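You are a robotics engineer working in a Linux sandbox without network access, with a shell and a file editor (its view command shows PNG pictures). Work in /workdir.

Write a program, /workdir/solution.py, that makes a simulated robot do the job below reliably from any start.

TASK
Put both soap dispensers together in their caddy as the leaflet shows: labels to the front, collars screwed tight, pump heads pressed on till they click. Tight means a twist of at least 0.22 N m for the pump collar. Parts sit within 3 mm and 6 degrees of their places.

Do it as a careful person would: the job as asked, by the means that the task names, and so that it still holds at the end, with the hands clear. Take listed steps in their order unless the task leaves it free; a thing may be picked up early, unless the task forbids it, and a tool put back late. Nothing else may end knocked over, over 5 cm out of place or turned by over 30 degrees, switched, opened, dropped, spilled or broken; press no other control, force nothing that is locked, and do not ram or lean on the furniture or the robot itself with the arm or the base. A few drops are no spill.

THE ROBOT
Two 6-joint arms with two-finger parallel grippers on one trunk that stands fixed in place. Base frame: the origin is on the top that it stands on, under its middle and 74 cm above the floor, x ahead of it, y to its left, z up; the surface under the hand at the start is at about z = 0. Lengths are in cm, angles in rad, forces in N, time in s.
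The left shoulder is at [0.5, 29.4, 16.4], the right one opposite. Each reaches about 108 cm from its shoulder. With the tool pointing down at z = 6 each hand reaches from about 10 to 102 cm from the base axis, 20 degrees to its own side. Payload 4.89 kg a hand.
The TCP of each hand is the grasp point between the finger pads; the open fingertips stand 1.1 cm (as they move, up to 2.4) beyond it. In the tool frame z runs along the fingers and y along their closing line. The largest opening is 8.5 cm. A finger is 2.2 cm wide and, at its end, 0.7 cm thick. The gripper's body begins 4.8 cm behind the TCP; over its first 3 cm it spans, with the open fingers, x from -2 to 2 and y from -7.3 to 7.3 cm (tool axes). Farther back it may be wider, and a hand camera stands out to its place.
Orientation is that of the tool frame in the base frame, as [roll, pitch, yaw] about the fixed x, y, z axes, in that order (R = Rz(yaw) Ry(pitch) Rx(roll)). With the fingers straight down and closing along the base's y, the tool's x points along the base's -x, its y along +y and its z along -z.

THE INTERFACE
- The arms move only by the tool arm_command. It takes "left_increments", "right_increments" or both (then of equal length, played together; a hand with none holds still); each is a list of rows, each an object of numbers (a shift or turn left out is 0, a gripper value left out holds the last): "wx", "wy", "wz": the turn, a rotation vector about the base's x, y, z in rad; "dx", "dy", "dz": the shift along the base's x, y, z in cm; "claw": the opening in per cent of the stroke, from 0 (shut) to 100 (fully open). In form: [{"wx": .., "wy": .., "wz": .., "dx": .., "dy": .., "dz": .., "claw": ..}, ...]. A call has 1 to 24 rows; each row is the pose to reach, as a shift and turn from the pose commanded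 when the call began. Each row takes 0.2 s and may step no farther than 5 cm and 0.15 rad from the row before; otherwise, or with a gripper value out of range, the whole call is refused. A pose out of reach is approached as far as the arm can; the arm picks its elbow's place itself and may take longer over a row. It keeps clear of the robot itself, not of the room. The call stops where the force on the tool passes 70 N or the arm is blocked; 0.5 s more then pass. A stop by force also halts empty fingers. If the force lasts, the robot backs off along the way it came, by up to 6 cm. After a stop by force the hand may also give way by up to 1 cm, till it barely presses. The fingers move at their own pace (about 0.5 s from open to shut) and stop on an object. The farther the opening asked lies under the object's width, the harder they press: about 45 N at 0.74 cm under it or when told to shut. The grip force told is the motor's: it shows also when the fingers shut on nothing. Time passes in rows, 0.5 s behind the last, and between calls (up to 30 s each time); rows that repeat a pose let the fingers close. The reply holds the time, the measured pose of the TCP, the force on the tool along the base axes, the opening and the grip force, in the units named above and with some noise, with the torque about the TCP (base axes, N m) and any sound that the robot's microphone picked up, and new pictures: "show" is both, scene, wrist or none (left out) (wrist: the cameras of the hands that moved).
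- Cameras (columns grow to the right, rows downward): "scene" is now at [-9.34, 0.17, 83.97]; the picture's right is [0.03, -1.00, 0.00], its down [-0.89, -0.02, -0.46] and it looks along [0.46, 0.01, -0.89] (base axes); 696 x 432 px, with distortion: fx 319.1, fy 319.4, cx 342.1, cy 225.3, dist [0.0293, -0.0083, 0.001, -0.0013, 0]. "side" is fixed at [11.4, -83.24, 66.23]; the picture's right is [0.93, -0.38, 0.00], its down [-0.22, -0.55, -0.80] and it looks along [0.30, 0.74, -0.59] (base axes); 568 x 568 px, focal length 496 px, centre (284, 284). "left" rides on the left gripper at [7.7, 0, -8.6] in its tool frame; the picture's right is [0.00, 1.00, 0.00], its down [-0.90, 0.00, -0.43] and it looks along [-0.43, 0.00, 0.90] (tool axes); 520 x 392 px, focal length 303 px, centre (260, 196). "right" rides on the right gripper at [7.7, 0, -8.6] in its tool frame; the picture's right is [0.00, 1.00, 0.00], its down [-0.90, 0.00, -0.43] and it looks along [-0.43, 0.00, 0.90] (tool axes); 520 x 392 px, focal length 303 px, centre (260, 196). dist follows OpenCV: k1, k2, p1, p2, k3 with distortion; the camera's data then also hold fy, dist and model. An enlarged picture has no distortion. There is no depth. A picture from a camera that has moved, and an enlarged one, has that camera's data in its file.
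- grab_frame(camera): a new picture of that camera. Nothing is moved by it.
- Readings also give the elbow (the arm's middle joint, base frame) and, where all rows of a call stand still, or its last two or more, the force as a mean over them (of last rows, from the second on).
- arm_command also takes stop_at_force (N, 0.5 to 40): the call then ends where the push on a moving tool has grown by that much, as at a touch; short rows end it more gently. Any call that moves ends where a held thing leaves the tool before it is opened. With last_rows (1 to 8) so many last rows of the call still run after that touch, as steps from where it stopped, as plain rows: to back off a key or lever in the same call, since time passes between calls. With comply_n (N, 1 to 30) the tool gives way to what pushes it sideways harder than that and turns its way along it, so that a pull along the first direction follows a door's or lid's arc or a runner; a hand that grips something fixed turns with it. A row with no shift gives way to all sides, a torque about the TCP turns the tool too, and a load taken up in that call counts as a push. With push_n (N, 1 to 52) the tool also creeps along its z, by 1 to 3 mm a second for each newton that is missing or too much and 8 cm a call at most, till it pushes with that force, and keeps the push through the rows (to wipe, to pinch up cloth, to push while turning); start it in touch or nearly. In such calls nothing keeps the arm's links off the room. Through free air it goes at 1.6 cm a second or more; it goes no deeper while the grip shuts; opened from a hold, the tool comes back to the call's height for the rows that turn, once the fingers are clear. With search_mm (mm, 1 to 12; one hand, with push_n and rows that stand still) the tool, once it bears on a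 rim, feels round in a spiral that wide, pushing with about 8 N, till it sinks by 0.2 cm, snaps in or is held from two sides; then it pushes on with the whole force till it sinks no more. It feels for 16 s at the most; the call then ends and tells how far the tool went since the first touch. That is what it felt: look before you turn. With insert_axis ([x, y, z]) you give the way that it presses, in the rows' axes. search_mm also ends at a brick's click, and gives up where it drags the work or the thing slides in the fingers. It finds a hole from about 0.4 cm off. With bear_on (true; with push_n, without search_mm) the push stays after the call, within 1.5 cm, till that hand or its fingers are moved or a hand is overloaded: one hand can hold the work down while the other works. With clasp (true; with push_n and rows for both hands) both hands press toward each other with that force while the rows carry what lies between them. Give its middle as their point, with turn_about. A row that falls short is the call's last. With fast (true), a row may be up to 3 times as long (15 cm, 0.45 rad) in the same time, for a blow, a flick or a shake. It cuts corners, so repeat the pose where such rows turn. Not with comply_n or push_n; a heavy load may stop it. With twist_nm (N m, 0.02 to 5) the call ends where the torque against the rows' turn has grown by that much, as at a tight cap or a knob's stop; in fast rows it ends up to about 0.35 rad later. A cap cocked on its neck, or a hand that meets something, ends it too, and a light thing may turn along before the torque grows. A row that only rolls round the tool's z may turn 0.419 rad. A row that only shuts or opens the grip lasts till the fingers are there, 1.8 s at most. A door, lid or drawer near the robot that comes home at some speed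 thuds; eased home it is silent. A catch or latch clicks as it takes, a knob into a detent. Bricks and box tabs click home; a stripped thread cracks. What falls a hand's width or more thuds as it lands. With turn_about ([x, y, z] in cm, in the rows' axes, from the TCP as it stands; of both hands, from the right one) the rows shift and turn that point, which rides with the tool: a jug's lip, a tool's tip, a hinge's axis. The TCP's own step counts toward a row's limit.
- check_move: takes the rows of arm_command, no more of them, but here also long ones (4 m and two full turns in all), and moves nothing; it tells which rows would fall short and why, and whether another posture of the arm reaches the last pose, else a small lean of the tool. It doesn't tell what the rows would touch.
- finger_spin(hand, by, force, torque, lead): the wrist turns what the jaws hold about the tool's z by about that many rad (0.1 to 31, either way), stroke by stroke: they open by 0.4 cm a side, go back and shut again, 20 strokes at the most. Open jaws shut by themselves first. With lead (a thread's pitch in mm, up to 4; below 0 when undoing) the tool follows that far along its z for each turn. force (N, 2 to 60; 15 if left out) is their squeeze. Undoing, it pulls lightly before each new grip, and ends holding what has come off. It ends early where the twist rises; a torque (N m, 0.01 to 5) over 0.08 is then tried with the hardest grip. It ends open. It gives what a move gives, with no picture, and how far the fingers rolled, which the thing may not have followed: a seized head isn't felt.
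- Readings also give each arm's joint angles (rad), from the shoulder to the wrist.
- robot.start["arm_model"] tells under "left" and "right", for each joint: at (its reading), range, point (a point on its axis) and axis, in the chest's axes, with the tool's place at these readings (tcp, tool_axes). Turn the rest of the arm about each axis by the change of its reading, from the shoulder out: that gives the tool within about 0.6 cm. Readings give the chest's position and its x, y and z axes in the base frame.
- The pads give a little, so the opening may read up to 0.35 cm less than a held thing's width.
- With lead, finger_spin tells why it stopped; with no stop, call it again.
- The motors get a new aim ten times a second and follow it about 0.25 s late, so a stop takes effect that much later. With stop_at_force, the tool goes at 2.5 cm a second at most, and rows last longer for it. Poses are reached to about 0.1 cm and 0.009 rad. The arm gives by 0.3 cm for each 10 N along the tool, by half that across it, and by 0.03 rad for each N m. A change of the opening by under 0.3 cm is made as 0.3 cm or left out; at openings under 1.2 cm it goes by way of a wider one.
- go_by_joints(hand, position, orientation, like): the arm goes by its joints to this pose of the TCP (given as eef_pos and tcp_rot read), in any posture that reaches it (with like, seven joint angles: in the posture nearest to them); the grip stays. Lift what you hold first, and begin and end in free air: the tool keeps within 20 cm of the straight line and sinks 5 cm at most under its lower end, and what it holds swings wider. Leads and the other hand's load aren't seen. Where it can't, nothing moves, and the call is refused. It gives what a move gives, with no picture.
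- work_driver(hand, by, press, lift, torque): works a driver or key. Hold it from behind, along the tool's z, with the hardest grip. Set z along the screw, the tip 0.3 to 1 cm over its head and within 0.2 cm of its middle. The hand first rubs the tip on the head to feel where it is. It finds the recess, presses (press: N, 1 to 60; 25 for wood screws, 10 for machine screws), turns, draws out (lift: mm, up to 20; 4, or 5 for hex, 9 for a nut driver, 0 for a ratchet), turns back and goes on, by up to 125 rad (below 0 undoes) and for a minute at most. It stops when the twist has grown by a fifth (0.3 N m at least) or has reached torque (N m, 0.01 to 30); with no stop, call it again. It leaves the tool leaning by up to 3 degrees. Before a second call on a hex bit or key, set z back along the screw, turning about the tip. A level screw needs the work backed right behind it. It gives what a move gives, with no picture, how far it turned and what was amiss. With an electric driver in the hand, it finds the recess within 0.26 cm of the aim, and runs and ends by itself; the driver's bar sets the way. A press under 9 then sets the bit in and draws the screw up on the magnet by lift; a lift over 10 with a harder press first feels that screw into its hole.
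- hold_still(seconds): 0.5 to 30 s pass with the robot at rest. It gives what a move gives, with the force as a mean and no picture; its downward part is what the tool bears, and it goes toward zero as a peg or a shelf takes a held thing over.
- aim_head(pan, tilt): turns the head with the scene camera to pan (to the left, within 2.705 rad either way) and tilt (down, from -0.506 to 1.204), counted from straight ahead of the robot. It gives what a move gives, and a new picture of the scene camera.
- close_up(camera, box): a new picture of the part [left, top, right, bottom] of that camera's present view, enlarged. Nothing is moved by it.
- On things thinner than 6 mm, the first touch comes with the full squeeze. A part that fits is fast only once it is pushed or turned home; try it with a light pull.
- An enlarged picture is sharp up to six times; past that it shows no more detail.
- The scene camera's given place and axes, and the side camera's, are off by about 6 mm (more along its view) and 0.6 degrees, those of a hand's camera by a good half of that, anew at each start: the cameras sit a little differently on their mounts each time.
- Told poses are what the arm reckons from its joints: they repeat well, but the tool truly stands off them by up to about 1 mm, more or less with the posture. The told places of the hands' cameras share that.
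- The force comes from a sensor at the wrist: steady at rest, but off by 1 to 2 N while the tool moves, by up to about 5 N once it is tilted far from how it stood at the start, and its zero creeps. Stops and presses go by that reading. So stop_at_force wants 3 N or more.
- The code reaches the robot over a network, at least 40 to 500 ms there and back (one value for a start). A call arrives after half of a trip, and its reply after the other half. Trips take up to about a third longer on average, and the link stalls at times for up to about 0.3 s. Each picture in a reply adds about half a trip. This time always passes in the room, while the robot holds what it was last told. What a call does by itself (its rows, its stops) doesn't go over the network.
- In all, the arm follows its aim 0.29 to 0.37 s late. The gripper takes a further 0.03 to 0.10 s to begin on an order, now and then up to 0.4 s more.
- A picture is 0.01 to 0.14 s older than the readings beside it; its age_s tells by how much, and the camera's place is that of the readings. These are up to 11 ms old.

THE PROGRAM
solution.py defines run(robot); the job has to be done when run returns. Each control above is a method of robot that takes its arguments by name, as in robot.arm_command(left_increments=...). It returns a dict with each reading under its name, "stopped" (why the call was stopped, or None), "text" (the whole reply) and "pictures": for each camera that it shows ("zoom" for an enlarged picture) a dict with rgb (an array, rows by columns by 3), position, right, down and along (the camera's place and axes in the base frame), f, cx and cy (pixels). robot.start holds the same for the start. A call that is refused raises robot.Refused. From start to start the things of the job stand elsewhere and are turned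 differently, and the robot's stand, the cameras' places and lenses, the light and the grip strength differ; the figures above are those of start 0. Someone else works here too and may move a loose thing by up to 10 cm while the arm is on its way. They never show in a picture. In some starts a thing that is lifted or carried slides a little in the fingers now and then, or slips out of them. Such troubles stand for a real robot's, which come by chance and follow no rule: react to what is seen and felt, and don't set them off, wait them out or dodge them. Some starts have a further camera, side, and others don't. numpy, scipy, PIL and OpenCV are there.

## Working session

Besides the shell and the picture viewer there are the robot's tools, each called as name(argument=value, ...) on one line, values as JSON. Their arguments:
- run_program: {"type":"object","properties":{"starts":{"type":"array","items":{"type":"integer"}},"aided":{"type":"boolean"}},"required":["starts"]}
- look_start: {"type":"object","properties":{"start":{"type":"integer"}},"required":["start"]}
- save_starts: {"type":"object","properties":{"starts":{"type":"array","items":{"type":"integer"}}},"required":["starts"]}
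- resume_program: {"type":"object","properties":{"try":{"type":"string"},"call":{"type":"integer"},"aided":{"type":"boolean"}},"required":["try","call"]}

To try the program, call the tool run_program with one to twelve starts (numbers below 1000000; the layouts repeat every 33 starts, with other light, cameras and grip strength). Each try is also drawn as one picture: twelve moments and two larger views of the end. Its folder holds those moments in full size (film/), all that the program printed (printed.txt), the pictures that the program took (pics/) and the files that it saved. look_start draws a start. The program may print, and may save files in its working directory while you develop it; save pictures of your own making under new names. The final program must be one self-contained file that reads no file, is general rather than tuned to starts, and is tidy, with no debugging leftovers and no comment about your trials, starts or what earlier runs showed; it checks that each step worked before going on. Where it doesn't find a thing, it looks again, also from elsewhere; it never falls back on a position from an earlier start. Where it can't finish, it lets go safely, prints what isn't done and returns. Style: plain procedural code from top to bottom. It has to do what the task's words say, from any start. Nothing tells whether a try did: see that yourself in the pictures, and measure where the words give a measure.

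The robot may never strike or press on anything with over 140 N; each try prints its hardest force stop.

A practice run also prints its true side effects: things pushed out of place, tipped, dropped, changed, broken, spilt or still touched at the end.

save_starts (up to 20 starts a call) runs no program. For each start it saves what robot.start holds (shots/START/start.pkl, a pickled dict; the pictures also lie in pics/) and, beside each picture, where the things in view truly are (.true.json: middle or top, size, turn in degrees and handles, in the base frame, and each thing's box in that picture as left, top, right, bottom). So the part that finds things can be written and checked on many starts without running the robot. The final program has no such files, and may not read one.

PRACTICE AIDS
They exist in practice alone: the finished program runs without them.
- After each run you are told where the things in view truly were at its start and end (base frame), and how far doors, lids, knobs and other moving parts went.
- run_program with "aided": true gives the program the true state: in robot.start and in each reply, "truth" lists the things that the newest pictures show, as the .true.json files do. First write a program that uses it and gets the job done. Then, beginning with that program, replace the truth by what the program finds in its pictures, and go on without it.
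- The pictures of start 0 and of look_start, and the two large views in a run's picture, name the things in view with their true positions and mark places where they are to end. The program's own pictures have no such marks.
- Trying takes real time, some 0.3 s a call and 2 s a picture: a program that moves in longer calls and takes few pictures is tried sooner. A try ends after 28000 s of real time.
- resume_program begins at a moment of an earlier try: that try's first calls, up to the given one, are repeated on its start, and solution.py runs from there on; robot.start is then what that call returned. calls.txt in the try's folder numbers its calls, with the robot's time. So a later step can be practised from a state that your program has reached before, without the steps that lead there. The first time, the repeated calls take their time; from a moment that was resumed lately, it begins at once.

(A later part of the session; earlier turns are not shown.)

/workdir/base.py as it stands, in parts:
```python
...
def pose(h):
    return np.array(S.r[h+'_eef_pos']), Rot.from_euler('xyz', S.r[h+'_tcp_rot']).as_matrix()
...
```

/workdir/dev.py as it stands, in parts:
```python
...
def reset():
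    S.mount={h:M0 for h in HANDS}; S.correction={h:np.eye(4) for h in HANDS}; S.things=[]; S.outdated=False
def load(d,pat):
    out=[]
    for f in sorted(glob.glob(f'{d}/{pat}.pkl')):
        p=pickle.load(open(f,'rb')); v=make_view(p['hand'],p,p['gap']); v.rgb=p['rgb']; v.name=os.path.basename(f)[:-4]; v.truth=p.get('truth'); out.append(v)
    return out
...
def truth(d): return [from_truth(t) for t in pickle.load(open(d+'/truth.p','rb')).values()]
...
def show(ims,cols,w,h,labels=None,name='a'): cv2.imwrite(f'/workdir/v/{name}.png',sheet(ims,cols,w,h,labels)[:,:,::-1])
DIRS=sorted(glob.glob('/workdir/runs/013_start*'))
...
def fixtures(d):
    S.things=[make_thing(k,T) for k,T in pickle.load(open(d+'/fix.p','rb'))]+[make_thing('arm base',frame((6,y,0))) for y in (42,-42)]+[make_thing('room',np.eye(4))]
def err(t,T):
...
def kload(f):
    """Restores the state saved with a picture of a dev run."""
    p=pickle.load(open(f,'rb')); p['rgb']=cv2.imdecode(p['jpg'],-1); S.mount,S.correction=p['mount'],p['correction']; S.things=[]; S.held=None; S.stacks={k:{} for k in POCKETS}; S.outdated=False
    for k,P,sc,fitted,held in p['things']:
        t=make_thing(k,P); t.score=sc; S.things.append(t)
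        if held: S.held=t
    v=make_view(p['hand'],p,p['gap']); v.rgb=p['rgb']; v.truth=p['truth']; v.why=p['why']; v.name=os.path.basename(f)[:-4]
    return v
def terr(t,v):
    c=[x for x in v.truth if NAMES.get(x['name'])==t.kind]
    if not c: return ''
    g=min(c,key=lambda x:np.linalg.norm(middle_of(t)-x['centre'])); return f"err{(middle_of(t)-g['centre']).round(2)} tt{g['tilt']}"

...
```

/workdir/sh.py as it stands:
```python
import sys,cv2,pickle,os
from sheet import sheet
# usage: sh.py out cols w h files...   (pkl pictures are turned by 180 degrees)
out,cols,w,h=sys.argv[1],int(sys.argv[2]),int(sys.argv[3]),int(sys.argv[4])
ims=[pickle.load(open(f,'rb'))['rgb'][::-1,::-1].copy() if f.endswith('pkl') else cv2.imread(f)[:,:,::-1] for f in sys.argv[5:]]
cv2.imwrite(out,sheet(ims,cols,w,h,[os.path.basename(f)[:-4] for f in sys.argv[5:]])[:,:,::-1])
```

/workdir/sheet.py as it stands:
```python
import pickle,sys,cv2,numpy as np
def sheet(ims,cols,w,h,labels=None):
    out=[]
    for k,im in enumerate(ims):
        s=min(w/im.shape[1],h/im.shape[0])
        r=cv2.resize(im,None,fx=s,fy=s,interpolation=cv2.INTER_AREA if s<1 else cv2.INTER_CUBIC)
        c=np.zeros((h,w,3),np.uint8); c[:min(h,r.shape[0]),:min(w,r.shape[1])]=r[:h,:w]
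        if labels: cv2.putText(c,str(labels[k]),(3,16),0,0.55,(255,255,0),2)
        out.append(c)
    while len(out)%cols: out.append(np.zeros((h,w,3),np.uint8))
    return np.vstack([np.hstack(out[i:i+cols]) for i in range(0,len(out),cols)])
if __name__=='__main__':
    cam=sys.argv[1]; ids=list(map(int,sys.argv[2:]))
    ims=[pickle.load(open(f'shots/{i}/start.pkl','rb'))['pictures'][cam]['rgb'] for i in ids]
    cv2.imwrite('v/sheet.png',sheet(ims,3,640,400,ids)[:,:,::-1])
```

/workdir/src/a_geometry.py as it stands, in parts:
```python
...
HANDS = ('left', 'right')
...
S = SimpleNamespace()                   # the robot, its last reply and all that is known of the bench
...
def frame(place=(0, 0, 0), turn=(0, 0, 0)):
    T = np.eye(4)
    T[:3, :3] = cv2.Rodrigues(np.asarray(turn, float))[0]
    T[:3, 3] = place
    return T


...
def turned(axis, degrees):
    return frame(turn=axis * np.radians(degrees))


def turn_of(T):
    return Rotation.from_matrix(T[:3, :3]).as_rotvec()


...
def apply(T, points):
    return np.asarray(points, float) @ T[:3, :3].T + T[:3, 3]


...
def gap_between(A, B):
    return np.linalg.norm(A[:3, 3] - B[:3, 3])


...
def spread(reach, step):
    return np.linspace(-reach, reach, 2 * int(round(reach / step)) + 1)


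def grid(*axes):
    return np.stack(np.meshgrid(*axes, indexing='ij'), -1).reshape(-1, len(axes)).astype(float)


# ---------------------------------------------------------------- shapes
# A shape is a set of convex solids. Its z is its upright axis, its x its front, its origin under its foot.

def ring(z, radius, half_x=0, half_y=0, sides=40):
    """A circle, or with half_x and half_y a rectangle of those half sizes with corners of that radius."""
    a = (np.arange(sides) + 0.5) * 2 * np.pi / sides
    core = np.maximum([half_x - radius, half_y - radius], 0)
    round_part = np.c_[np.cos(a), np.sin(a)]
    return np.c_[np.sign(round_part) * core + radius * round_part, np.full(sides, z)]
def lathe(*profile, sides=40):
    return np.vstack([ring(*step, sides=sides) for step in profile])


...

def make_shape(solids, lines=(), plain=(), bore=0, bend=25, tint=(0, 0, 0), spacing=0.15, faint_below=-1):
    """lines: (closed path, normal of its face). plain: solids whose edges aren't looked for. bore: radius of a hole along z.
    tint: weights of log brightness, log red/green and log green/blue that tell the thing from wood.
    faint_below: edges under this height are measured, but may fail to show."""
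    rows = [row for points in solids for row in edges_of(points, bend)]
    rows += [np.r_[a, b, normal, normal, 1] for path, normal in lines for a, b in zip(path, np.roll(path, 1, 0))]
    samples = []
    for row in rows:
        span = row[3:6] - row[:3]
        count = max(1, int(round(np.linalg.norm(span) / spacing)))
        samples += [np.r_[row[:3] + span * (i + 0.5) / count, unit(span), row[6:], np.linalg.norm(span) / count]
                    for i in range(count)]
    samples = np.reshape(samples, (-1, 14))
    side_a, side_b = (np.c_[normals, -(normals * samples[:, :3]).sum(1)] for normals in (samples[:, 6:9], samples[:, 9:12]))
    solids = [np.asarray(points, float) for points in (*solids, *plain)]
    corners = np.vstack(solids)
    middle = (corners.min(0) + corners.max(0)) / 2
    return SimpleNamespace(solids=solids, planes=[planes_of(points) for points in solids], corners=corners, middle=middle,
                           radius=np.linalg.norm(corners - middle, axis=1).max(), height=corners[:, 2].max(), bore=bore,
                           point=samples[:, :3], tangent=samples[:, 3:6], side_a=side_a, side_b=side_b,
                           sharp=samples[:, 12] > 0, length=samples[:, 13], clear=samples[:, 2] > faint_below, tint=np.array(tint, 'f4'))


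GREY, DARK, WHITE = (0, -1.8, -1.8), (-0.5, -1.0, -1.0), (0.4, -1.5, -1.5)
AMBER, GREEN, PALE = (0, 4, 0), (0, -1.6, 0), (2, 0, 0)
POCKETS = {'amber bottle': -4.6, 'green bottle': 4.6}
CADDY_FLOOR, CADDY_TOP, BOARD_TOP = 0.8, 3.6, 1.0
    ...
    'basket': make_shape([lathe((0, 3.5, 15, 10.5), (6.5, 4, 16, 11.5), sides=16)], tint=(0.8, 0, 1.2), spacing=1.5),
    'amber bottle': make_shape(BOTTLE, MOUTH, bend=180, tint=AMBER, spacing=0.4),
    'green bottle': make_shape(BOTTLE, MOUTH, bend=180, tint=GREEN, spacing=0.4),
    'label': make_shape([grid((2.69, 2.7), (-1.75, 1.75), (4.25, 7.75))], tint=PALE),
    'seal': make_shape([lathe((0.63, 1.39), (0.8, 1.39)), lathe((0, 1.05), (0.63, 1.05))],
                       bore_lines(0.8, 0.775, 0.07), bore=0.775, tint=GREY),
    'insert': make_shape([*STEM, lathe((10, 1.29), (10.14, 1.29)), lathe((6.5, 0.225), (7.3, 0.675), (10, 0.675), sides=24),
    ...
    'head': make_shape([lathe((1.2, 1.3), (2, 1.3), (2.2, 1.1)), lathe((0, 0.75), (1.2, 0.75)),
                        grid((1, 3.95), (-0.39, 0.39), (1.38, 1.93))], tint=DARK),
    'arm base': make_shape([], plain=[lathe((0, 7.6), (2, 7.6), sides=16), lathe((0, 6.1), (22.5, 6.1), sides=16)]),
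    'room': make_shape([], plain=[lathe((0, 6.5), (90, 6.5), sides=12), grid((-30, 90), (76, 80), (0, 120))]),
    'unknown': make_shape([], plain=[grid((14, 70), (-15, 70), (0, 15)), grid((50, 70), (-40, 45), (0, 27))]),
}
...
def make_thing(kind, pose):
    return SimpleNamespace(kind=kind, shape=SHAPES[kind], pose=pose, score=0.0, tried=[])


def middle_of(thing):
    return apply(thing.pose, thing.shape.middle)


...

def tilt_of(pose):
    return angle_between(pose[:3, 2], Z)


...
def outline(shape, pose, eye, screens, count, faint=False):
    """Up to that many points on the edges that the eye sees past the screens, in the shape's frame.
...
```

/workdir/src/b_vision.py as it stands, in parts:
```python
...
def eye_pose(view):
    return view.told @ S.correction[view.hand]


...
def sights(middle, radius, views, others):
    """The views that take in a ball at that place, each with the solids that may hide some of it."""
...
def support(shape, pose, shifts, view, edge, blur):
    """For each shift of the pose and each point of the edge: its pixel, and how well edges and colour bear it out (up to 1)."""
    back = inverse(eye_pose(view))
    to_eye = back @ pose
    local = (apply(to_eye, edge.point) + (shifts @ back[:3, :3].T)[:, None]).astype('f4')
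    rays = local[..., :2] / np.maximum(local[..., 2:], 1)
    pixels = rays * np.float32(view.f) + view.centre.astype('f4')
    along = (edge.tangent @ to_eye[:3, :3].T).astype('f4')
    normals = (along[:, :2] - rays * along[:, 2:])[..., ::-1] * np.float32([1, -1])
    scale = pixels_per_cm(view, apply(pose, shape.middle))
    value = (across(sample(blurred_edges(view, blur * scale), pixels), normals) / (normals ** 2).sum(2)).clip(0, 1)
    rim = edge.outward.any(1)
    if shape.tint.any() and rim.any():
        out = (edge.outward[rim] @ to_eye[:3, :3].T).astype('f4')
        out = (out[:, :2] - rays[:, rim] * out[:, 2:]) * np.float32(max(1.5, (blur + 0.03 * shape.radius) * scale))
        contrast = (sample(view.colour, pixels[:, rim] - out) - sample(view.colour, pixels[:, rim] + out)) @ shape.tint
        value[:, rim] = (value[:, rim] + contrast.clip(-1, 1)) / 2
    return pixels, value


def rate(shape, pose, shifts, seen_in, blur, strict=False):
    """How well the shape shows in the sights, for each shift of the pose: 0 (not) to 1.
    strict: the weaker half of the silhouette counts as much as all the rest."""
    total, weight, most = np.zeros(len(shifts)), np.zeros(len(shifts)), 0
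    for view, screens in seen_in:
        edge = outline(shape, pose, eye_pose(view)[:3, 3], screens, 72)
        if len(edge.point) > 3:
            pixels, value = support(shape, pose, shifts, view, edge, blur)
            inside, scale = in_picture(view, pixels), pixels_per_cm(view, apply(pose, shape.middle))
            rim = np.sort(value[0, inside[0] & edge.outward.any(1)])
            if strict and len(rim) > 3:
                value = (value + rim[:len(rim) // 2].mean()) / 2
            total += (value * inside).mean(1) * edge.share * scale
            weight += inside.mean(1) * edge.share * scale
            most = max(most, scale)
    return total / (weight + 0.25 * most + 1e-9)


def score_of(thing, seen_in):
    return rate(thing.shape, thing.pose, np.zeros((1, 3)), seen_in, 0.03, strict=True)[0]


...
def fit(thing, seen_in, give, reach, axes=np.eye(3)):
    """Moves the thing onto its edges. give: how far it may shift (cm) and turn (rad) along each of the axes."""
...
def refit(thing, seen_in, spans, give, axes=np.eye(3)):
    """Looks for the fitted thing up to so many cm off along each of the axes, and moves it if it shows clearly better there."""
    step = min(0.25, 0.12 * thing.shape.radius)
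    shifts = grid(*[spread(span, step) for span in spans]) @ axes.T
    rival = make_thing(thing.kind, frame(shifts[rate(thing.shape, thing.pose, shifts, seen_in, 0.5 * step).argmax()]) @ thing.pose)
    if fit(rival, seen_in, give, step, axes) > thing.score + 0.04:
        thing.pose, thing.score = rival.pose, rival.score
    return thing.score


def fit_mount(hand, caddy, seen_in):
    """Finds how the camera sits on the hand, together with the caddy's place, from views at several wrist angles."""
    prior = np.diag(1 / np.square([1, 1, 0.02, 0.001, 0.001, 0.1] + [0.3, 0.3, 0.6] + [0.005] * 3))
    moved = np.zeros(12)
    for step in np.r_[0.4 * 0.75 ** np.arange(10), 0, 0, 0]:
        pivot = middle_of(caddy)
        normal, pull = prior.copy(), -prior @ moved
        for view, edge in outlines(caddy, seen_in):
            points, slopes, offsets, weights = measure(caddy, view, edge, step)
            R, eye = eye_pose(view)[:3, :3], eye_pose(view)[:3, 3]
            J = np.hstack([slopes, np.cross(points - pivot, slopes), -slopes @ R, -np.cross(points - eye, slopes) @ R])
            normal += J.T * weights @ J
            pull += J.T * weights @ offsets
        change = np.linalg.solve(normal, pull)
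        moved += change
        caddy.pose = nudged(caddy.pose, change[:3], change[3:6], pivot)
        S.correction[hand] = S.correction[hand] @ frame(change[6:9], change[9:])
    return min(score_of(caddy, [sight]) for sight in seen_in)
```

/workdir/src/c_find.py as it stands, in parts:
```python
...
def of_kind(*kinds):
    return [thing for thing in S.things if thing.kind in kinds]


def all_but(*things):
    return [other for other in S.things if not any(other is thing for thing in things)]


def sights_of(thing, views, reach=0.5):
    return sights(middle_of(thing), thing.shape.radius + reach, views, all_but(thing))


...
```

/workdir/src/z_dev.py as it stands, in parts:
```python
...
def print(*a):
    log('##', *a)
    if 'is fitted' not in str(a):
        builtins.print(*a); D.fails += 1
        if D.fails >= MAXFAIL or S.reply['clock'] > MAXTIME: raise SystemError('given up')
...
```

View /workdir/v/a.png

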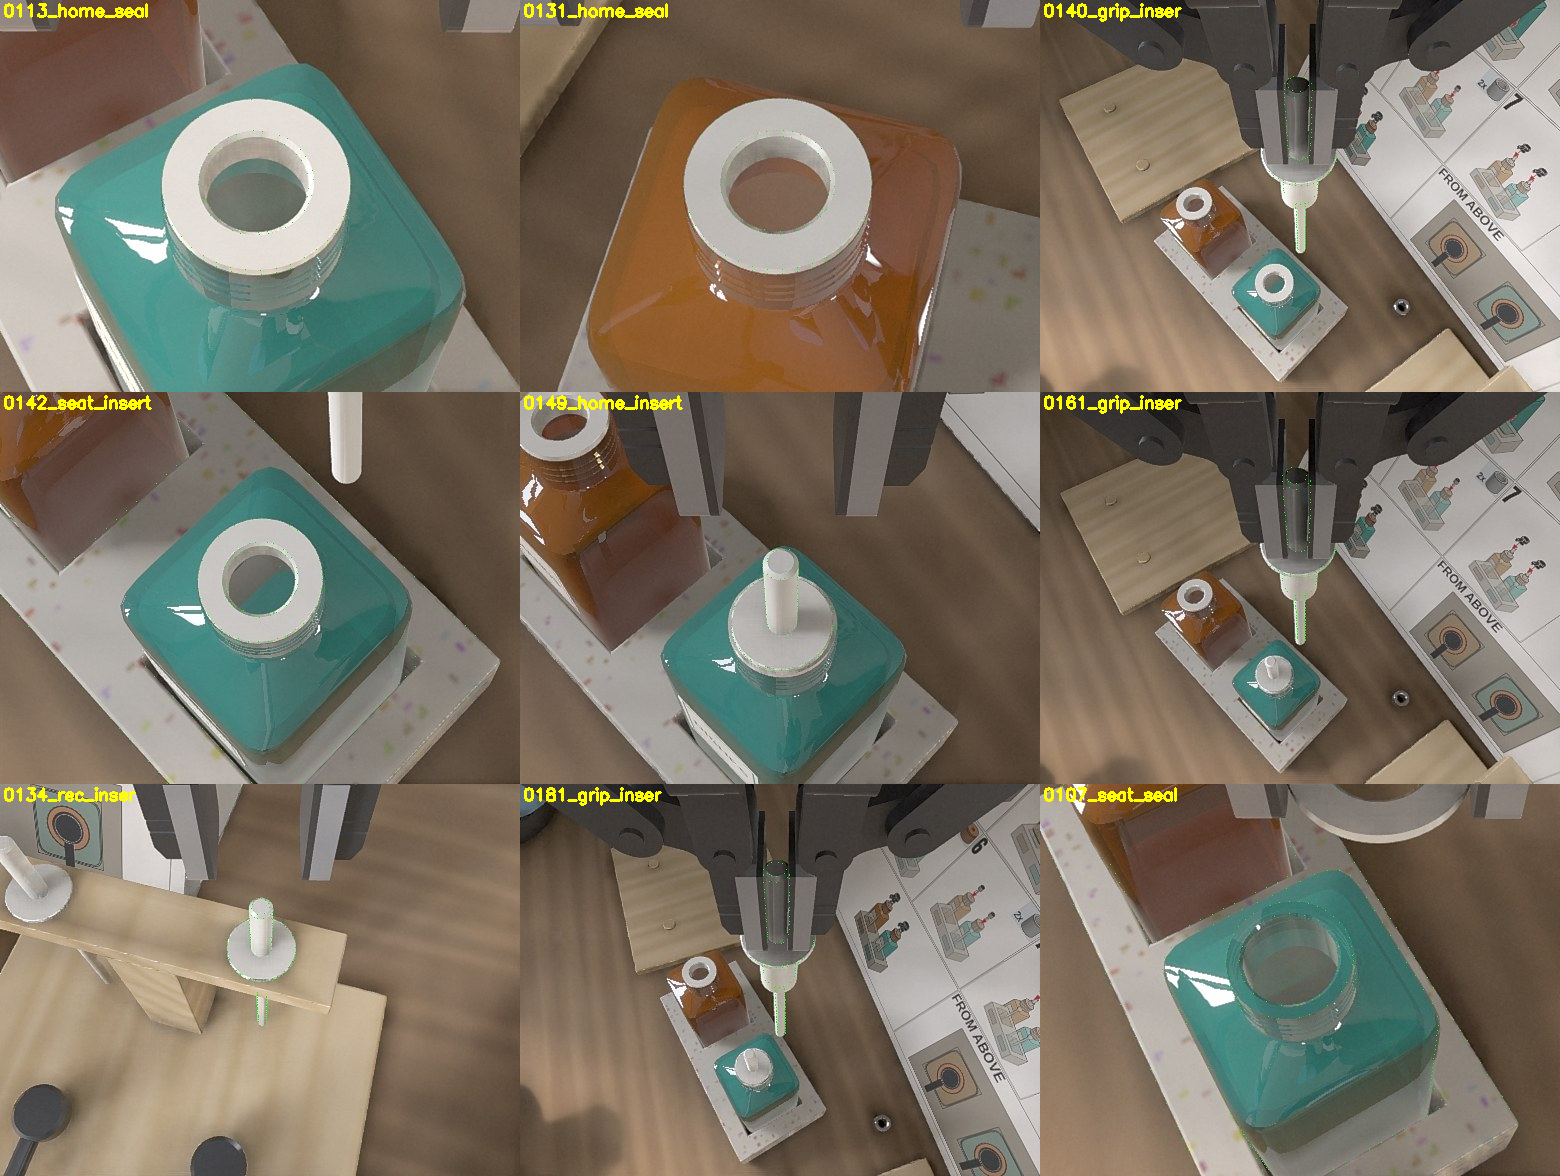

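```bash
cd /workdir && cat > /tmp/q9.py <<'E'
import sys; sys.path.insert(0,'/workdir')
from dev import *
import copy
def sc(t,seen):
    out=[]
    for tint in (t.shape.tint,np.zeros(3,'f4'),np.array((1.5,0,0),'f4')):
        sh=copy.copy(t.shape); sh.tint=tint
        out+=[round(float(rate(sh,t.pose,np.zeros((1,3)),seen,0.03,s)[0]),2) for s in (True,False)]
    return out
def case(n,kind,pose=None,give=(0.3,0.3,0.02,0.002,0.002,0.1),run='017_start10'):
    v=kload(f'/workdir/runs/{run}/k/{n:04d}.pkl')
    if pose is None: t=S.held
    else:
        S.things=[x for x in S.things if not(x.kind==kind and gap_between(x.pose,frame(pose))<1)]; t=make_thing(kind,frame(pose)@turned(Z,190))
    seen=sights_of(t,[v]); fit(t,seen,give,0.1); print(n,v.why[:30],kind,t.pose[:3,3].round(2),'tint s/n, none s/n, pale s/n',sc(t,seen),terr(t,v))
case(113,'seal',(29.5,-8.8,11.5)); case(131,'seal',(27.6,.18,11.5)); case(142,'seal',(29.4,-8.8,11.5))
print('absent'); case(107,'seal',(29.5,-8.8,11.5)); case(125,'seal',(27.6,.18,11.5)); case(163,'seal',(29.4,-8.8,11.5))
print('insert'); case(149,'insert',(29.35,-8.85,2.3)); case(163,'insert',(29.35,-8.85,2.3));case(173,'insert',(29.35,-8.85,2.3))
print('absent'); case(142,'insert',(29.35,-8.85,2.3)); case(113,'insert',(29.5,-8.8,2.3))
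print('held')
for n in (105,123,140,161,171,181): case(n,'x',None,(.08,.08,.08,.003,.003,.003))
E
OPENBLAS_NUM_THREADS=1 python /tmp/q9.py; cat t_sp.py | head -40; cat /tmp/q4.py
```

```text
113 look<is_home<install seal [29.51 -8.78 11.51] tint s/n, none s/n, pale s/n [0.21, 0.43, 0.73, 0.71, 0.73, 0.71] err[0.11 0.02 0.01] tt0
131 look<is_home<install seal [27.62  0.18 11.51] tint s/n, none s/n, pale s/n [0.69, 0.68, 0.73, 0.69, 0.73, 0.69] err[0.12 0.08 0.01] tt0
142 look<sight_seat<put_on<install seal [29.37 -8.85 11.5 ] tint s/n, none s/n, pale s/n [0.14, 0.32, 0.64, 0.6, 0.66, 0.6] err[-0.03 -0.05  0.  ] tt0
absent
107 look<sight_seat<put_on<install seal [29.49 -8.84 11.5 ] tint s/n, none s/n, pale s/n [0.26, 0.29, 0.25, 0.3, 0.07, 0.19] err[-1.91  0.66 -7.6 ] tt0
125 look<sight_seat<put_on<install seal [27.52  0.14 11.49] tint s/n, none s/n, pale s/n [-0.04, 0.1, 0.4, 0.36, 0.09, 0.18] err[ 0.82 -1.66 -7.71] tt0
163 look<sight_seat<put_on<install seal [29.31 -8.87 11.5 ] tint s/n, none s/n, pale s/n [0.03, 0.12, 0.53, 0.4, 0.46, 0.37] err[-0.09  0.03  0.  ] tt0
insert
149 look<is_home<install insert [29.32 -8.89  2.3 ] tint s/n, none s/n, pale s/n [0.06, 0.29, 0.34, 0.47, 0.5, 0.54] err[-0.08  0.01  0.  ] tt0
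163 look<sight_seat<put_on<install insert [29.28 -8.9   2.3 ] tint s/n, none s/n, pale s/n [0.06, 0.36, 0.36, 0.53, 0.48, 0.57] err[-0.12  0.   -0.  ] tt0
173 look<sight_seat<put_on<install insert [29.27 -8.9   2.3 ] tint s/n, none s/n, pale s/n [0.09, 0.39, 0.39, 0.54, 0.52, 0.58] err[-0.12  0.   -0.  ] tt0
absent
142 look<sight_seat<put_on<install insert [29.27 -8.8   2.3 ] tint s/n, none s/n, pale s/n [-0.09, 0.0, 0.05, 0.1, 0.23, 0.18] err[ -1.83   1.1  -17.  ] tt0
113 look<is_home<install insert [29.46 -8.93  2.3 ] tint s/n, none s/n, pale s/n [-0.1, 0.07, 0.08, 0.17, 0.23, 0.26] err[-9.03 16.57  0.9 ] tt0
held
105 look<check_grip<put_on<install x [31.42 -9.49 19.11] tint s/n, none s/n, pale s/n [0.53, 0.59, 0.62, 0.63, 0.6, 0.62] err[0.02 0.01 0.01] tt0
123 look<check_grip<put_on<install x [26.81  1.83 19.15] tint s/n, none s/n, pale s/n [0.47, 0.56, 0.53, 0.59, 0.4, 0.54] err[ 0.11  0.03 -0.05] tt0
140 look<check_grip<put_on<install x [31.14 -9.91 19.33] tint s/n, none s/n, pale s/n [0.21, 0.29, 0.17, 0.29, 0.13, 0.27] err[ 0.03 -0.1   0.03] tt0
161 look<check_grip<put_on<install x [31.1  -9.9  19.32] tint s/n, none s/n, pale s/n [0.18, 0.26, 0.17, 0.27, 0.1, 0.23] err[ 0.04 -0.01  0.02] tt0
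171 look<check_grip<put_on<install x [31.5  -9.55 19.27] tint s/n, none s/n, pale s/n [0.17, 0.27, 0.16, 0.27, 0.09, 0.24] err[-0.02 -0.03 -0.03] tt0
181 look<check_grip<put_on<install x [31.41 -9.38 19.31] tint s/n, none s/n, pale s/n [0.16, 0.26, 0.14, 0.26, 0.07, 0.23] err[ 0.02 -0.01  0.01] tt1
from dev import *
def known(d):
    calib(d); fixtures(d)
    T=truth(d)
    for k,P in pickle.load(open(d+'/bot.p','rb')): S.things.append(make_thing(k,P))
    b=of_kind('pump board')[0]
    for p in RACK_PLACES: S.things.append(make_thing('insert',b.pose@frame(p)))
    return T
if __name__=='__main__':
  for d in DIRS:
    T=known(d); V=load(d,'s_*')
    for k in ('head','collar','seal','sleeve'):
        t0=time.time(); F=find_parts(k,V,2); t1=time.time()-t0
        G=[x for x in T if x and x.kind==k]
        def tag(t):
            g=min(G,key=lambda g:np.linalg.norm(g.centre[:2]-middle_of(t)[:2])); e=np.linalg.norm(g.centre[:2]-middle_of(t)[:2])
            return ('*%.2f(e%.1f t%.0f/%d)'%(t.score,e,tilt_of(t.pose),g.tilt)) if e<1.5 else '%.2f'%t.score
        ok=all(tag(t)[0]=='*' for t in F[:2]); print(d[-3:],k,' '.join(tag(t) for t in F[:3]),'%.1fs'%t1,flush=True)
        S.things+=F[:2]
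import sys; sys.path.insert(0,'/workdir')
from dev import *
ims=[]
for f in sorted(glob.glob('/workdir/runs/016_start7/k/*.pkl')):
    v=kload(f)
    if 'check_grip' in v.why:
        part=S.held; tool=v.fingers.pose; t0=time.time()
        part.pose=tool@frame((0,0,7.52))@DOWNWARD@turned(Z,round(yaw_of(inverse(tool@DOWNWARD)@part.pose)/90)*90)
        refit(part, sights_of(part, [v]), (1.25, 0, 2.5), (0.04,0.05,0.05,0.001,0.004,0.001), tool[:3, :3])
        g=inverse(tool)@part.pose
        print(v.name,'%.2f'%part.score,g[:3,3].round(2),g[:3,2].round(3),'tilt %.1f'%tilt_of(part.pose),terr(part,v),'%.2fs'%(time.time()-t0))
        ims.append(draw(v,[part]))
    if 'sight_guide' in v.why:
        c=of_kind('caddy')[0]; refit(c,sights_of(c,[v]),(1.5,1.5,0),(0.3,0.3,0.003,0.0002,0.0002,0.03)); print('      caddy %.2f'%c.score,terr(c,v))
show(ims[:3]+ims[-3:],3,520,392)
```

```bash
cd /workdir && python - <<'E'
import re
def sub(f,a,b,n=1):
    s=open(f).read(); assert s.count(a)>=1,(f,a); assert n==0 or s.count(a)==n,(f,a,s.count(a)); open(f,'w').write(s.replace(a,b))
A,B,C,Dd,Ee,F,G,H=['src/'+x for x in ('a_geometry.py','b_vision.py','c_find.py','d_arms.py','e_moves.py','f_survey.py','g_handle.py','h_steps.py')]
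# --- tints aloft, walls
sub(A,'''def make_shape(solids, lines=(), plain=(), bore=0, bend=25, tint=(0, 0, 0), spacing=0.15, faint_below=-1):
    """lines: (closed path, normal of its face). plain: solids whose edges aren't looked for. bore: radius of a hole along z.
    tint: weights of log brightness, log red/green and log green/blue that tell the thing from wood.
    faint_below: edges under this height are measured, but may fail to show."""''',
'''def make_shape(solids, lines=(), plain=(), bore=0, bend=25, tint=NEUTRAL, tint_aloft=NEUTRAL, spacing=0.15, faint_below=-1):
    """lines: (closed path, normal of its face). plain: solids whose edges aren't looked for. bore: radius of a hole along z.
    tint: weights of log brightness, log red/green and log green/blue that tell the thing from wood.
    tint_aloft: the same for a thing in the hand or on a bottle. faint_below: edges under this height hardly show against wood."""''')
sub(A,'''clear=samples[:, 2] > faint_below, tint=np.array(tint, 'f4'))


GREY, DARK, WHITE = (0, -1.8, -1.8), (-0.5, -1.0, -1.0), (0.4, -1.5, -1.5)
AMBER, GREEN, PALE = (0, 4, 0), (0, -1.6, 0), (2, 0, 0)
''','''clear=samples[:, 2] > faint_below,
                           tint=np.array(tint, 'f4'), tint_aloft=np.array(tint_aloft, 'f4'))


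''')
sub(A,'''its origin under its foot.

''','''its origin under its foot.

GREY, DARK, WHITE = (0, -1.8, -1.8), (-0.5, -1.0, -1.0), (0.4, -1.5, -1.5)
AMBER, GREEN, PALE, BLACK, NEUTRAL = (0, 4, 0), (0, -1.6, 0), (2, 0, 0), (-2, 0, 0), (0, 0, 0)


''')
sub(A,"tint=AMBER, spacing=0.4)","tint=AMBER, tint_aloft=AMBER, spacing=0.4)")
sub(A,"tint=GREEN, spacing=0.4)","tint=GREEN, tint_aloft=GREEN, spacing=0.4)")
sub(A,"(4.25, 7.75))], tint=PALE)","(4.25, 7.75))], tint=PALE, tint_aloft=PALE)")
sub(A,"bore=0.775, tint=GREY)","bore=0.775, tint=GREY, tint_aloft=PALE)")
sub(A,"(1.38, 1.93))], tint=DARK)","(1.38, 1.93))], tint=DARK, tint_aloft=BLACK)")
sub(A,"""    'room': make_shape([], plain=[lathe((0, 6.5), (90, 6.5), sides=12), grid((-30, 90), (76, 80), (0, 120))]),
""","""    'mast': make_shape([], plain=[lathe((0, 6.5), (90, 6.5), sides=12)]),
    'left wall': make_shape([], plain=[grid((-99, 99), (90, 130), (0, 150))]),
    'back wall': make_shape([], plain=[grid((39, 80), (-99, 130), (0, 150))]),
""")
sub(A,'''def tilt_of(pose):''','''def is_aloft(shape, pose):
    return apply(pose, shape.corners)[:, 2].min() > 2.0


def tilt_of(pose):''')
sub(B,'''    if shape.tint.any() and rim.any():''','''    if tint.any() and rim.any():''')
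sub(B,'''    rim = edge.outward.any(1)
    if tint''','''    rim, tint = edge.outward.any(1), shape.tint_aloft if is_aloft(shape, pose) else shape.tint
    if tint''')
sub(B,"pixels[:, rim] + out)) @ shape.tint","pixels[:, rim] + out)) @ tint")
sub(B,"edge = outline(shape, pose, eye_pose(view)[:3, 3], screens, 72)","edge = outline(shape, pose, eye_pose(view)[:3, 3], screens, 72, is_aloft(shape, pose))")
sub(B,"> thing.score + 0.04:","> thing.score + 0.06:")
sub(B,'''    prior = np.diag(1 / np.square([1, 1, 0.02, 0.001, 0.001, 0.1] + [0.3, 0.3, 0.6] + [0.005] * 3))
''','''    caddy.score = 0
    refit(caddy, seen_in[:1], (2, 2, 0), (1, 1, 0.003, 0.0005, 0.0005, 0.1))
    shifts = grid(spread(1.6, 0.2), spread(1.6, 0.2), [0])
    offsets = shifts @ eye_pose(seen_in[0][0])[:3, :3]
    best = np.argmax(sum(rate(caddy.shape, caddy.pose, shifts - offsets @ eye_pose(sight[0])[:3, :3].T, [sight], 0.15) for sight in seen_in))
    caddy.pose, S.correction[hand] = frame(shifts[best]) @ caddy.pose, S.correction[hand] @ frame(offsets[best])
    prior = np.diag(1 / np.square([1, 1, 0.02, 0.001, 0.001, 0.1] + [0.4, 0.4, 0.6] + [0.005] * 3))
''')
sub(B,"for step in np.r_[0.4 * 0.75 ** np.arange(10), 0, 0, 0]:","for step in np.r_[0.3 * 0.75 ** np.arange(9), 0, 0, 0]:")
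sub(B,"    return min(score_of(caddy, [sight]) for sight in seen_in)\n","    return [score_of(caddy, [sight]) for sight in seen_in]\n\n")
E
sed -i "s/make_thing('room',np.eye(4))/make_thing('mast',np.eye(4))/" dev.py
sed -i "s/        t=make_thing(k,P); t.score=sc; S.things.append(t)/        if k not in SHAPES: continue\n        t=make_thing(k,P); t.score=sc; S.things.append(t)/" dev.py
cat > /tmp/q8.py <<'E'
import sys; sys.path.insert(0,'/workdir')
from dev import *
for run in sorted(glob.glob('/workdir/runs/01[4-7]_start*')):
  for hand in HANDS:
    fs=[f for f in sorted(glob.glob(run+'/k/*.pkl')) if (lambda p:'calibrate' in p['why'] and p['hand']==hand)(pickle.load(open(f,'rb')))][:5]
    if not fs: continue
    V=[kload(f) for f in fs]; S.correction[hand]=np.eye(4)
    c=of_kind('caddy')[0]; others=all_but(c,*of_kind('unknown')); t0=time.time()
    sc=fit_mount(hand,c,sights(middle_of(c),11,V,others))
    print(run[-11:],hand,np.round(sc,2),S.correction[hand][:3,3].round(2),np.degrees(turn_of(S.correction[hand])).round(2),terr(c,V[-1]),'%.1f'%(time.time()-t0))
for d in DIRS:
  for hand in HANDS:
    reset(); fixtures(d); V=load(d,f'k_{hand}_*'); c=of_kind('caddy')[0]; g=[t for t in truth(d) if t and t.kind=='caddy'][0]
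    c.pose=frame((.5,-.4,0))@c.pose
    sc=fit_mount(hand,c,sights(middle_of(c),11,V,all_but(c)))
    print(d[-3:],hand,np.round(sc,2),S.correction[hand][:3,3].round(2),np.degrees(turn_of(S.correction[hand])).round(2),(middle_of(c)-g.centre).round(2))
E
OPENBLAS_NUM_THREADS=1 python /tmp/q8.py; ls runs/017_start10/film | head -20; python - <<'E'
import json,glob
for f in glob.glob('/workdir/shots/5/pics/*scene*.true.json')+glob.glob('/workdir/shots/5/*scene*.true.json'):
    for t in json.load(open(f)):
        if 'bottle' in str(t)[:40]: print(t)
E
```

```text
/014_start7 left [0.55 0.56 0.56 0.62 0.59] [-0.12  0.15 -0.54] [-0.31  0.19 -0.26] err[-0.11  0.   -0.  ] tt0 0.3
/014_start7 right [0.53 0.53 0.55 0.61 0.59] [-0.04  0.17 -0.44] [ 0.25 -0.1   0.27] err[-0.03 -0.05 -0.  ] tt0 0.3
/016_start7 left [0.58 0.56 0.56 0.59 0.56] [-0.06  0.15 -0.55] [-0.32  0.08 -0.3 ] err[-0.12  0.   -0.  ] tt0 0.4
/016_start7 right [0.53 0.53 0.53 0.62 0.58] [-0.14  0.11 -0.43] [0.16 0.08 0.33] err[-0.03 -0.03 -0.  ] tt0 0.4
017_start10 left [0.6  0.54 0.57 0.56 0.56] [-0.22  0.11 -0.24] [-0.16 -0.07 -0.12] err[ 0.05  0.02 -0.  ] tt0 0.4
017_start10 right [0.59 0.57 0.58 0.53 0.55] [-0.19  0.24 -0.07] [-0.01  0.01 -0.19] err[-0.1  -0.02 -0.  ] tt0 0.4
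017_start12 left [0.58 0.56 0.58 0.49 0.59] [-0.44  0.17 -0.4 ] [-0.3  -0.37 -0.2 ] err[ 0.08 -0.06 -0.  ] tt0 0.3
017_start12 right [0.61 0.59 0.61 0.58 0.6 ] [-0.06  0.36  0.1 ] [ 0.2  -0.12  0.19] err[-0.03 -0.07  0.  ] tt0 0.3
017_start14 left [0.58 0.52 0.55 0.56 0.57] [-0.05  0.37 -0.05] [ 0.19 -0.16 -0.07] err[ 0.04  0.08 -0.  ] tt0 0.4
017_start14 right [0.54 0.47 0.54 0.58 0.57] [ 0.07 -0.09  0.63] [ 0.11 -0.27 -0.06] err[ 0.    0.01 -0.  ] tt0 0.4
/017_start7 left [0.56 0.55 0.58 0.61 0.6 ] [-0.03  0.19 -0.54] [-0.24  0.06 -0.3 ] err[-0.13  0.01 -0.  ] tt0 0.4
/017_start7 right [0.55 0.53 0.55 0.62 0.58] [-0.11  0.1  -0.46] [0.12 0.01 0.33] err[-0.03 -0.04 -0.  ] tt0 0.4
132 left [0.55 0.57 0.52 0.56] [ 0.02 -0.07  0.05] [0.12 0.05 0.02] [-0.08 -0.03  0.  ]
132 right [0.55 0.56 0.53 0.55] [ 0.18  0.1  -0.54] [-0.71 -0.15 -0.05] [-0.15  0.06 -0.  ]
133 left [0.58 0.58 0.57 0.55] [0.16 0.06 0.46] [-0.28 -0.48 -0.24] [-0.04 -0.09  0.  ]
133 right [0.47 0.46 0.53 0.49] [-0.11 -0.33  0.81] [-0.04 -0.2  -0.1 ] [ 0.03 -0.06  0.  ]
134 left [0.59 0.56 0.58 0.59] [-0.06 -0.03  1.04] [-0.03 -0.27 -0.14] [ 0.01 -0.12  0.  ]
134 right [0.6  0.61 0.55 0.6 ] [-0.05 -0.2   0.63] [-0.16  0.    0.01] [0.02 0.   0.  ]
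135 left [0.58 0.55 0.58 0.57] [ 0.17 -0.12  0.16] [0.04 0.12 0.07] [-0.05  0.11  0.  ]
135 right [0.6  0.57 0.55 0.57] [ 0.09  0.19 -0.81] [-0.21  0.28  0.15] [-0.02 -0.07 -0.  ]
136 left [0.57 0.55 0.61 0.61] [-0.15  0.1  -0.37] [0.32 0.14 0.08] [ 0.03  0.12 -0.  ]
136 right [0.54 0.56 0.6  0.59] [0.16 0.16 0.19] [ 0.01 -0.43 -0.22] [ 0.03  0.04 -0.  ]
137 left [0.66 0.61 0.63 0.58] [ 0.39 -0.22 -0.2 ] [-0.3   0.13  0.06] [-0.06 -0.08  0.  ]
137 right [0.64 0.66 0.58 0.59] [ 0.21  0.11 -0.81] [-0.11  0.2   0.12] [ 0.07 -0.02 -0.  ]
138 left [0.57 0.57 0.49 0.53] [-0.09 -0.1   0.45] [ 0.21 -0.46 -0.24] [0.02 0.11 0.  ]
138 right [0.62 0.58 0.55 0.58] [-0.1   0.1  -0.24] [-0.25 -0.17 -0.07] [-0.02 -0.02 -0.  ]
139 left [0.6  0.58 0.56 0.56] [ 0.08  0.1  -0.14] [-0.28  0.15  0.08] [-0.15  0.02  0.  ]
139 right [0.57 0.52 0.53 0.57] [-0.08 -0.34  0.56] [-0.08 -0.01 -0.01] [-0.07  0.03  0.  ]
140 left [0.65 0.62 0.62 0.64] [-0.1  -0.29  0.19] [ 0.08 -0.11 -0.06] [-0.08 -0.04  0.  ]
140 right [0.63 0.6  0.61 0.6 ] [ 0.15 -0.18  0.15] [ 0.2  -0.06 -0.04] [-0.03  0.02  0.  ]
141 left [0.57 0.58 0.55 0.53] [-0.15  0.31 -0.2 ] [ 0.45 -0.06 -0.02] [ 0.03  0.15 -0.  ]
141 right [0.61 0.56 0.55 0.56] [-0.17  0.03  0.13] [-0.14 -0.01 -0.01] [-0.02  0.05  0.  ]
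142 left [0.52 0.51 0.56 0.5 ] [ 0.01  0.26 -0.23] [ 0.08 -0.06 -0.03] [-0.07 -0.14 -0.  ]
142 right [0.54 0.52 0.55 0.49] [-0.39  0.18 -0.28] [ 0.05 -0.2  -0.09] [ 0.    0.04 -0.  ]
143 left [0.47 0.47 0.51 0.49] [ 0.18 -0.14 -0.59] [-0.05 -0.13 -0.06] [ 0.02 -0.07 -0.  ]
143 right [0.55 0.5  0.58 0.55] [ 0.29  0.11 -0.09] [-0.06 -0.11 -0.06] [ 0.05 -0.03 -0.  ]
00_0s.png
01_17s.png
02_43s.png
03_65s.png
04_122s.png
05_144s.png
06_186s.png
07_219s.png
08_277s.png
09_327s.png
10_408s.png
11_479s.png
```

```bash
cd /workdir && F=runs/017_start10/film; python sh.py v/a.png 2 780 520 $F/01_17s.png $F/05_144s.png $F/06_186s.png $F/07_219s.png; ls shots/5 shots/5/pics; cat tab.py
```

```text
shots/5:
pics
start.pkl

shots/5/pics:
000_left.json
000_left.png
000_left.true.json
000_right.json
000_right.png
000_right.true.json
000_scene.json
000_scene.png
000_scene.true.json
000_side.json
000_side.png
000_side.true.json
import pickle,json,glob,sys
import numpy as np
def things(i):
    T={}
    for f in sorted(glob.glob(f'shots/{i}/pics/*.true.json')):
        for t in json.load(open(f))['things']:
            T[(t['name'],tuple(t['centre']))]=t
    return [T[k] for k in sorted(T)]
if __name__=='__main__':
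  for i in map(int,sys.argv[1:]):
    s=pickle.load(open(f'shots/{i}/start.pkl','rb'))
    print('==',i,s['left_eef_pos'],s['right_eef_pos'],s.get('head pan, tilt'),s['chest position'])
    for c,p in s['pictures'].items():
        if c in('scene','side'): print('  ',c,p['position'],p['along'],p['f'],p['rgb'].shape,p.get('model'))
    for t in things(i):
        print('     ',t['name'],t['centre'],t.get('size'),t.get('yaw'),t.get('tilt'),t.get('foot_top_z'))
```

View /workdir/v/a.png

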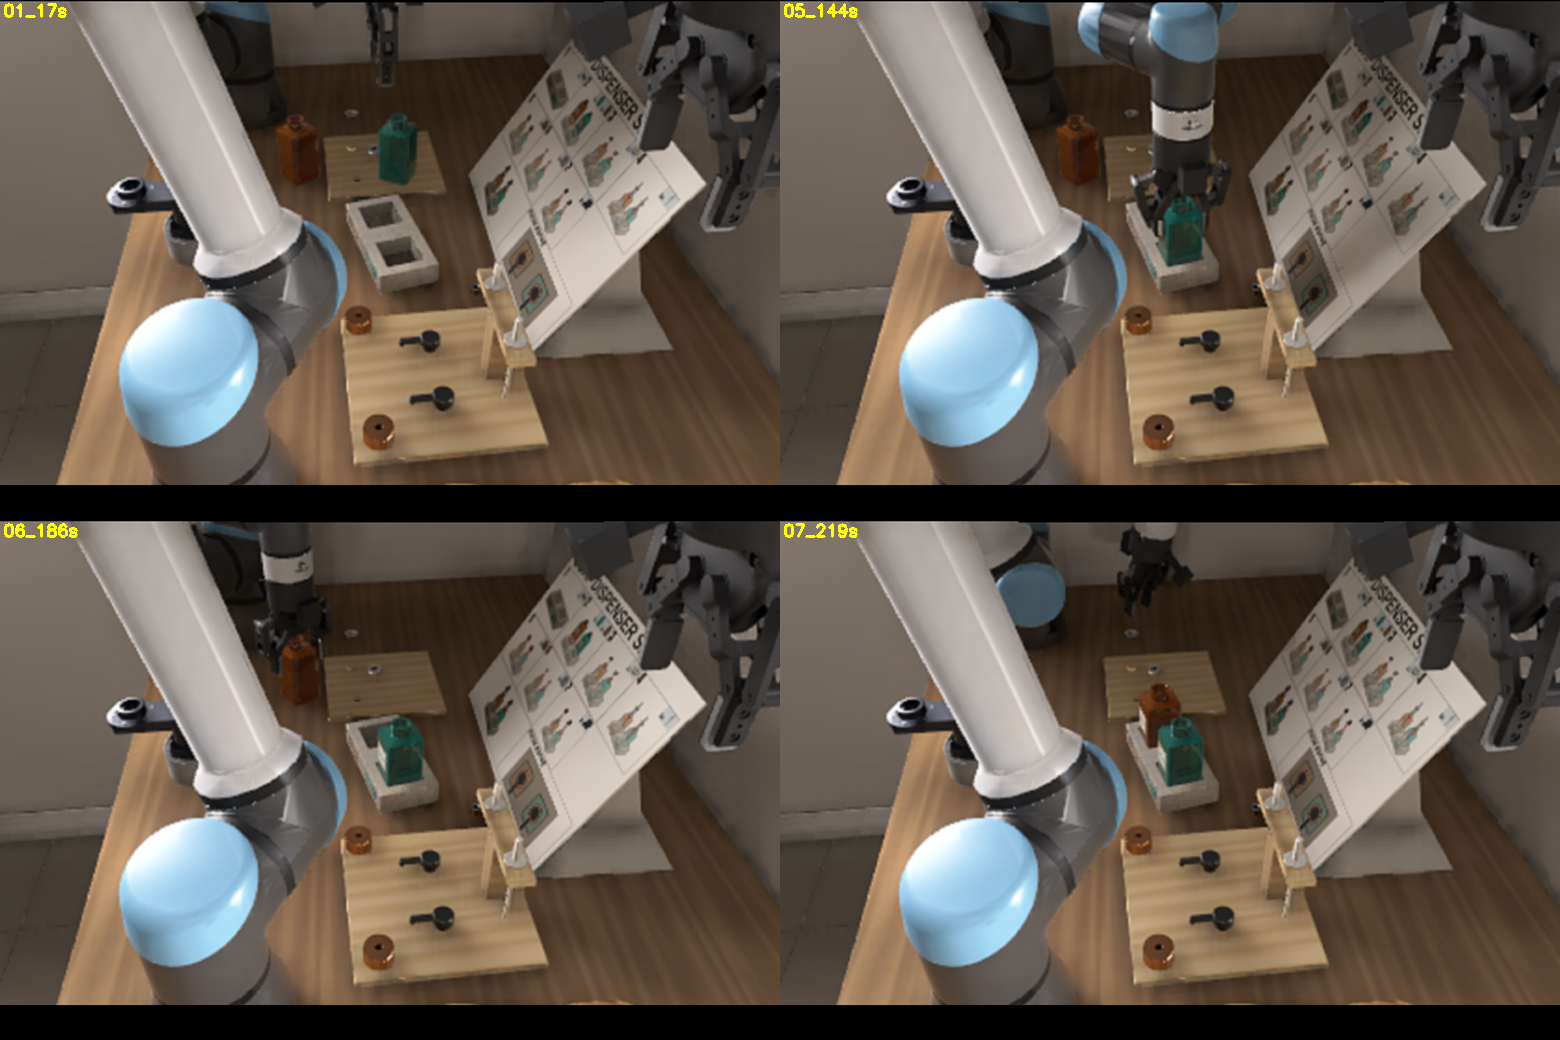

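```bash
cd /workdir && cat > solution.py <<'E'
import pickle
def run(robot):
    out=[]
    for pan,tilt in ((1.3,0.45),(0.75,0.35),(0,0.25),(-1.2,0.5),(1.3,-0.3),(0.2,-0.45)):
        r=robot.aim_head(pan=pan,tilt=tilt); out.append(r['pictures']['scene'])
    pickle.dump(out,open('head.p','wb'))
E
```

```text
(no output)
```

run_program(starts=[10], aided=true)

```text
start 10: the program crashed; ended at 0 s after 1 calls; force stops 0; side effects: none; picture: runs/018_start10/film.png
truly, at the start (base frame, cm): soap caddy middle [28.5, -4.4, 1.8], turned -79.0 degrees; hand soap bottle middle [15.4, 17.7, 5.7], turned -144.0 degrees; neck seal middle [29.1, 22.4, 1.4], turned -69.0 degrees; pump insert middle [38.5, -25.5, 8.1], turned -90.0 degrees; stem sleeve middle [39.5, -15.0, 0.6], turned 7.0 degrees; dish soap bottle middle [32.2, 14.3, 6.7], turned -120.0 degrees; neck seal middle [26.0, 37.9, 0.4], turned -98.0 degrees; pump insert middle [38.5, -34.5, 8.1], turned -90.0 degrees; stem sleeve middle [15.8, -13.2, 0.6], turned 83.0 degrees; pump collar middle [22.3, -20.5, 2.0], turned -100.0 degrees; pump head middle [29.7, -25.5, 2.1], turned -90.0 degrees; pump collar middle [23.0, -38.0, 2.0], turned -90.0 degrees; pump head middle [29.7, -34.5, 2.1], turned -90.0 degrees; leaflet middle [53.7, -7.4, 13.3], turned -92.0 degrees; pump board middle [31.0, -30.0, 5.7], turned -90.0 degrees; napkin middle [32.3, -58.3, 2.7], its own corners [[36.1, -58.1, 0.6], [40.0, -64.4, 2.5], [23.7, -71.2, 0.7], [24.4, -46.4, 4.4]], 36% lying open
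truly, at the end (base frame, cm): soap caddy middle [28.5, -4.4, 1.8], turned -79.0 degrees; hand soap bottle middle [15.4, 17.7, 5.7], turned -144.0 degrees; neck seal middle [29.1, 22.4, 1.4], turned -69.0 degrees; pump insert middle [38.5, -25.5, 8.1], turned -90.0 degrees; stem sleeve middle [39.5, -15.0, 0.6], turned 7.0 degrees; dish soap bottle middle [32.2, 14.3, 6.7], turned -120.0 degrees; neck seal middle [26.0, 37.9, 0.4], turned -98.0 degrees; pump insert middle [38.5, -34.5, 8.1], turned -90.0 degrees; stem sleeve middle [15.8, -13.2, 0.6], turned 83.0 degrees; pump collar middle [22.3, -20.5, 2.0], turned -100.0 degrees; pump head middle [29.7, -25.5, 2.1], turned -90.0 degrees; pump collar middle [23.0, -38.0, 2.0], turned -90.0 degrees; pump head middle [29.7, -34.5, 2.1], turned -90.0 degrees; leaflet middle [53.7, -7.4, 13.3], turned -92.0 degrees; pump board middle [31.0, -30.0, 5.7], turned -90.0 degrees; napkin middle [32.3, -58.3, 2.7], its own corners [[36.1, -58.1, 0.6], [40.0, -64.4, 2.5], [23.7, -71.2, 0.7], [24.4, -46.4, 4.4]], 36% lying open
Traceback (most recent call last):
  File "solution.py", line 5, in run
    r=robot.aim_head(pan=pan,tilt=tilt); out.append(r['pictures']['scene'])
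Refused: no such method
```

run_program(starts=[0], aided=true)

```text
start 0: the program ran to its end; ended at 15 s after 6 calls; force stops 0; side effects: none; picture: runs/019_start0/film.png
truly, at the start (base frame, cm): soap caddy middle [31.6, -1.8, 1.8], turned -76.0 degrees; hand soap bottle middle [26.4, 8.6, 5.3], turned 103.0 degrees; neck seal middle [30.4, 34.0, 1.4], turned -135.0 degrees; pump insert middle [43.5, -20.5, 8.1], turned -90.0 degrees; stem sleeve middle [17.2, 4.9, 0.6], turned -58.0 degrees; dish soap bottle middle [43.7, 41.1, 6.1], turned -130.0 degrees; neck seal middle [26.9, 24.2, 1.4], turned 69.0 degrees; pump insert middle [43.5, -29.5, 8.1], turned -90.0 degrees; stem sleeve middle [20.7, -25.7, 0.6], turned 8.0 degrees; pump collar middle [28.0, -17.0, 2.0], turned -90.0 degrees; pump head middle [34.6, -20.5, 2.1], turned -90.0 degrees; pump collar middle [28.0, -33.0, 2.0], turned -90.0 degrees; pump head middle [34.6, -29.5, 2.1], turned -90.0 degrees; leaflet middle [58.3, 0.0, 13.3], turned -93.0 degrees; napkin middle [37.2, -53.3, 2.7], its own corners [[41.1, -53.1, 0.6], [45.0, -59.4, 2.5], [28.7, -66.2, 0.7], [29.4, -41.4, 4.4]], 36% lying open; linen basket middle [37.0, -55.5, 3.3], turned -90.0 degrees
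truly, at the end (base frame, cm): soap caddy middle [31.6, -1.8, 1.8], turned -76.0 degrees; hand soap bottle middle [26.4, 8.6, 5.3], turned 103.0 degrees; neck seal middle [30.4, 34.0, 1.4], turned -135.0 degrees; pump insert middle [43.5, -20.5, 8.1], turned -90.0 degrees; dish soap bottle middle [43.7, 41.1, 6.1], turned -130.0 degrees; neck seal middle [26.9, 24.2, 1.4], turned 69.0 degrees; pump insert middle [43.5, -29.5, 8.1], turned -90.0 degrees; stem sleeve middle [20.7, -25.7, 0.6], turned 8.0 degrees; pump collar middle [28.0, -17.0, 2.0], turned -90.0 degrees; pump head middle [34.6, -20.5, 2.1], turned -90.0 degrees; pump collar middle [28.0, -33.0, 2.0], turned -90.0 degrees; pump head middle [34.6, -29.5, 2.1], turned -90.0 degrees; leaflet middle [58.3, 0.0, 13.3], turned -93.0 degrees; napkin middle [37.2, -53.3, 2.7], its own corners [[41.1, -53.1, 0.6], [45.0, -59.4, 2.5], [28.7, -66.2, 0.7], [29.4, -41.4, 4.4]], 36% lying open; linen basket middle [37.0, -55.5, 3.3], turned -90.0 degrees; pump board middle [36.0, -25.0, 5.7], turned -90.0 degrees
```

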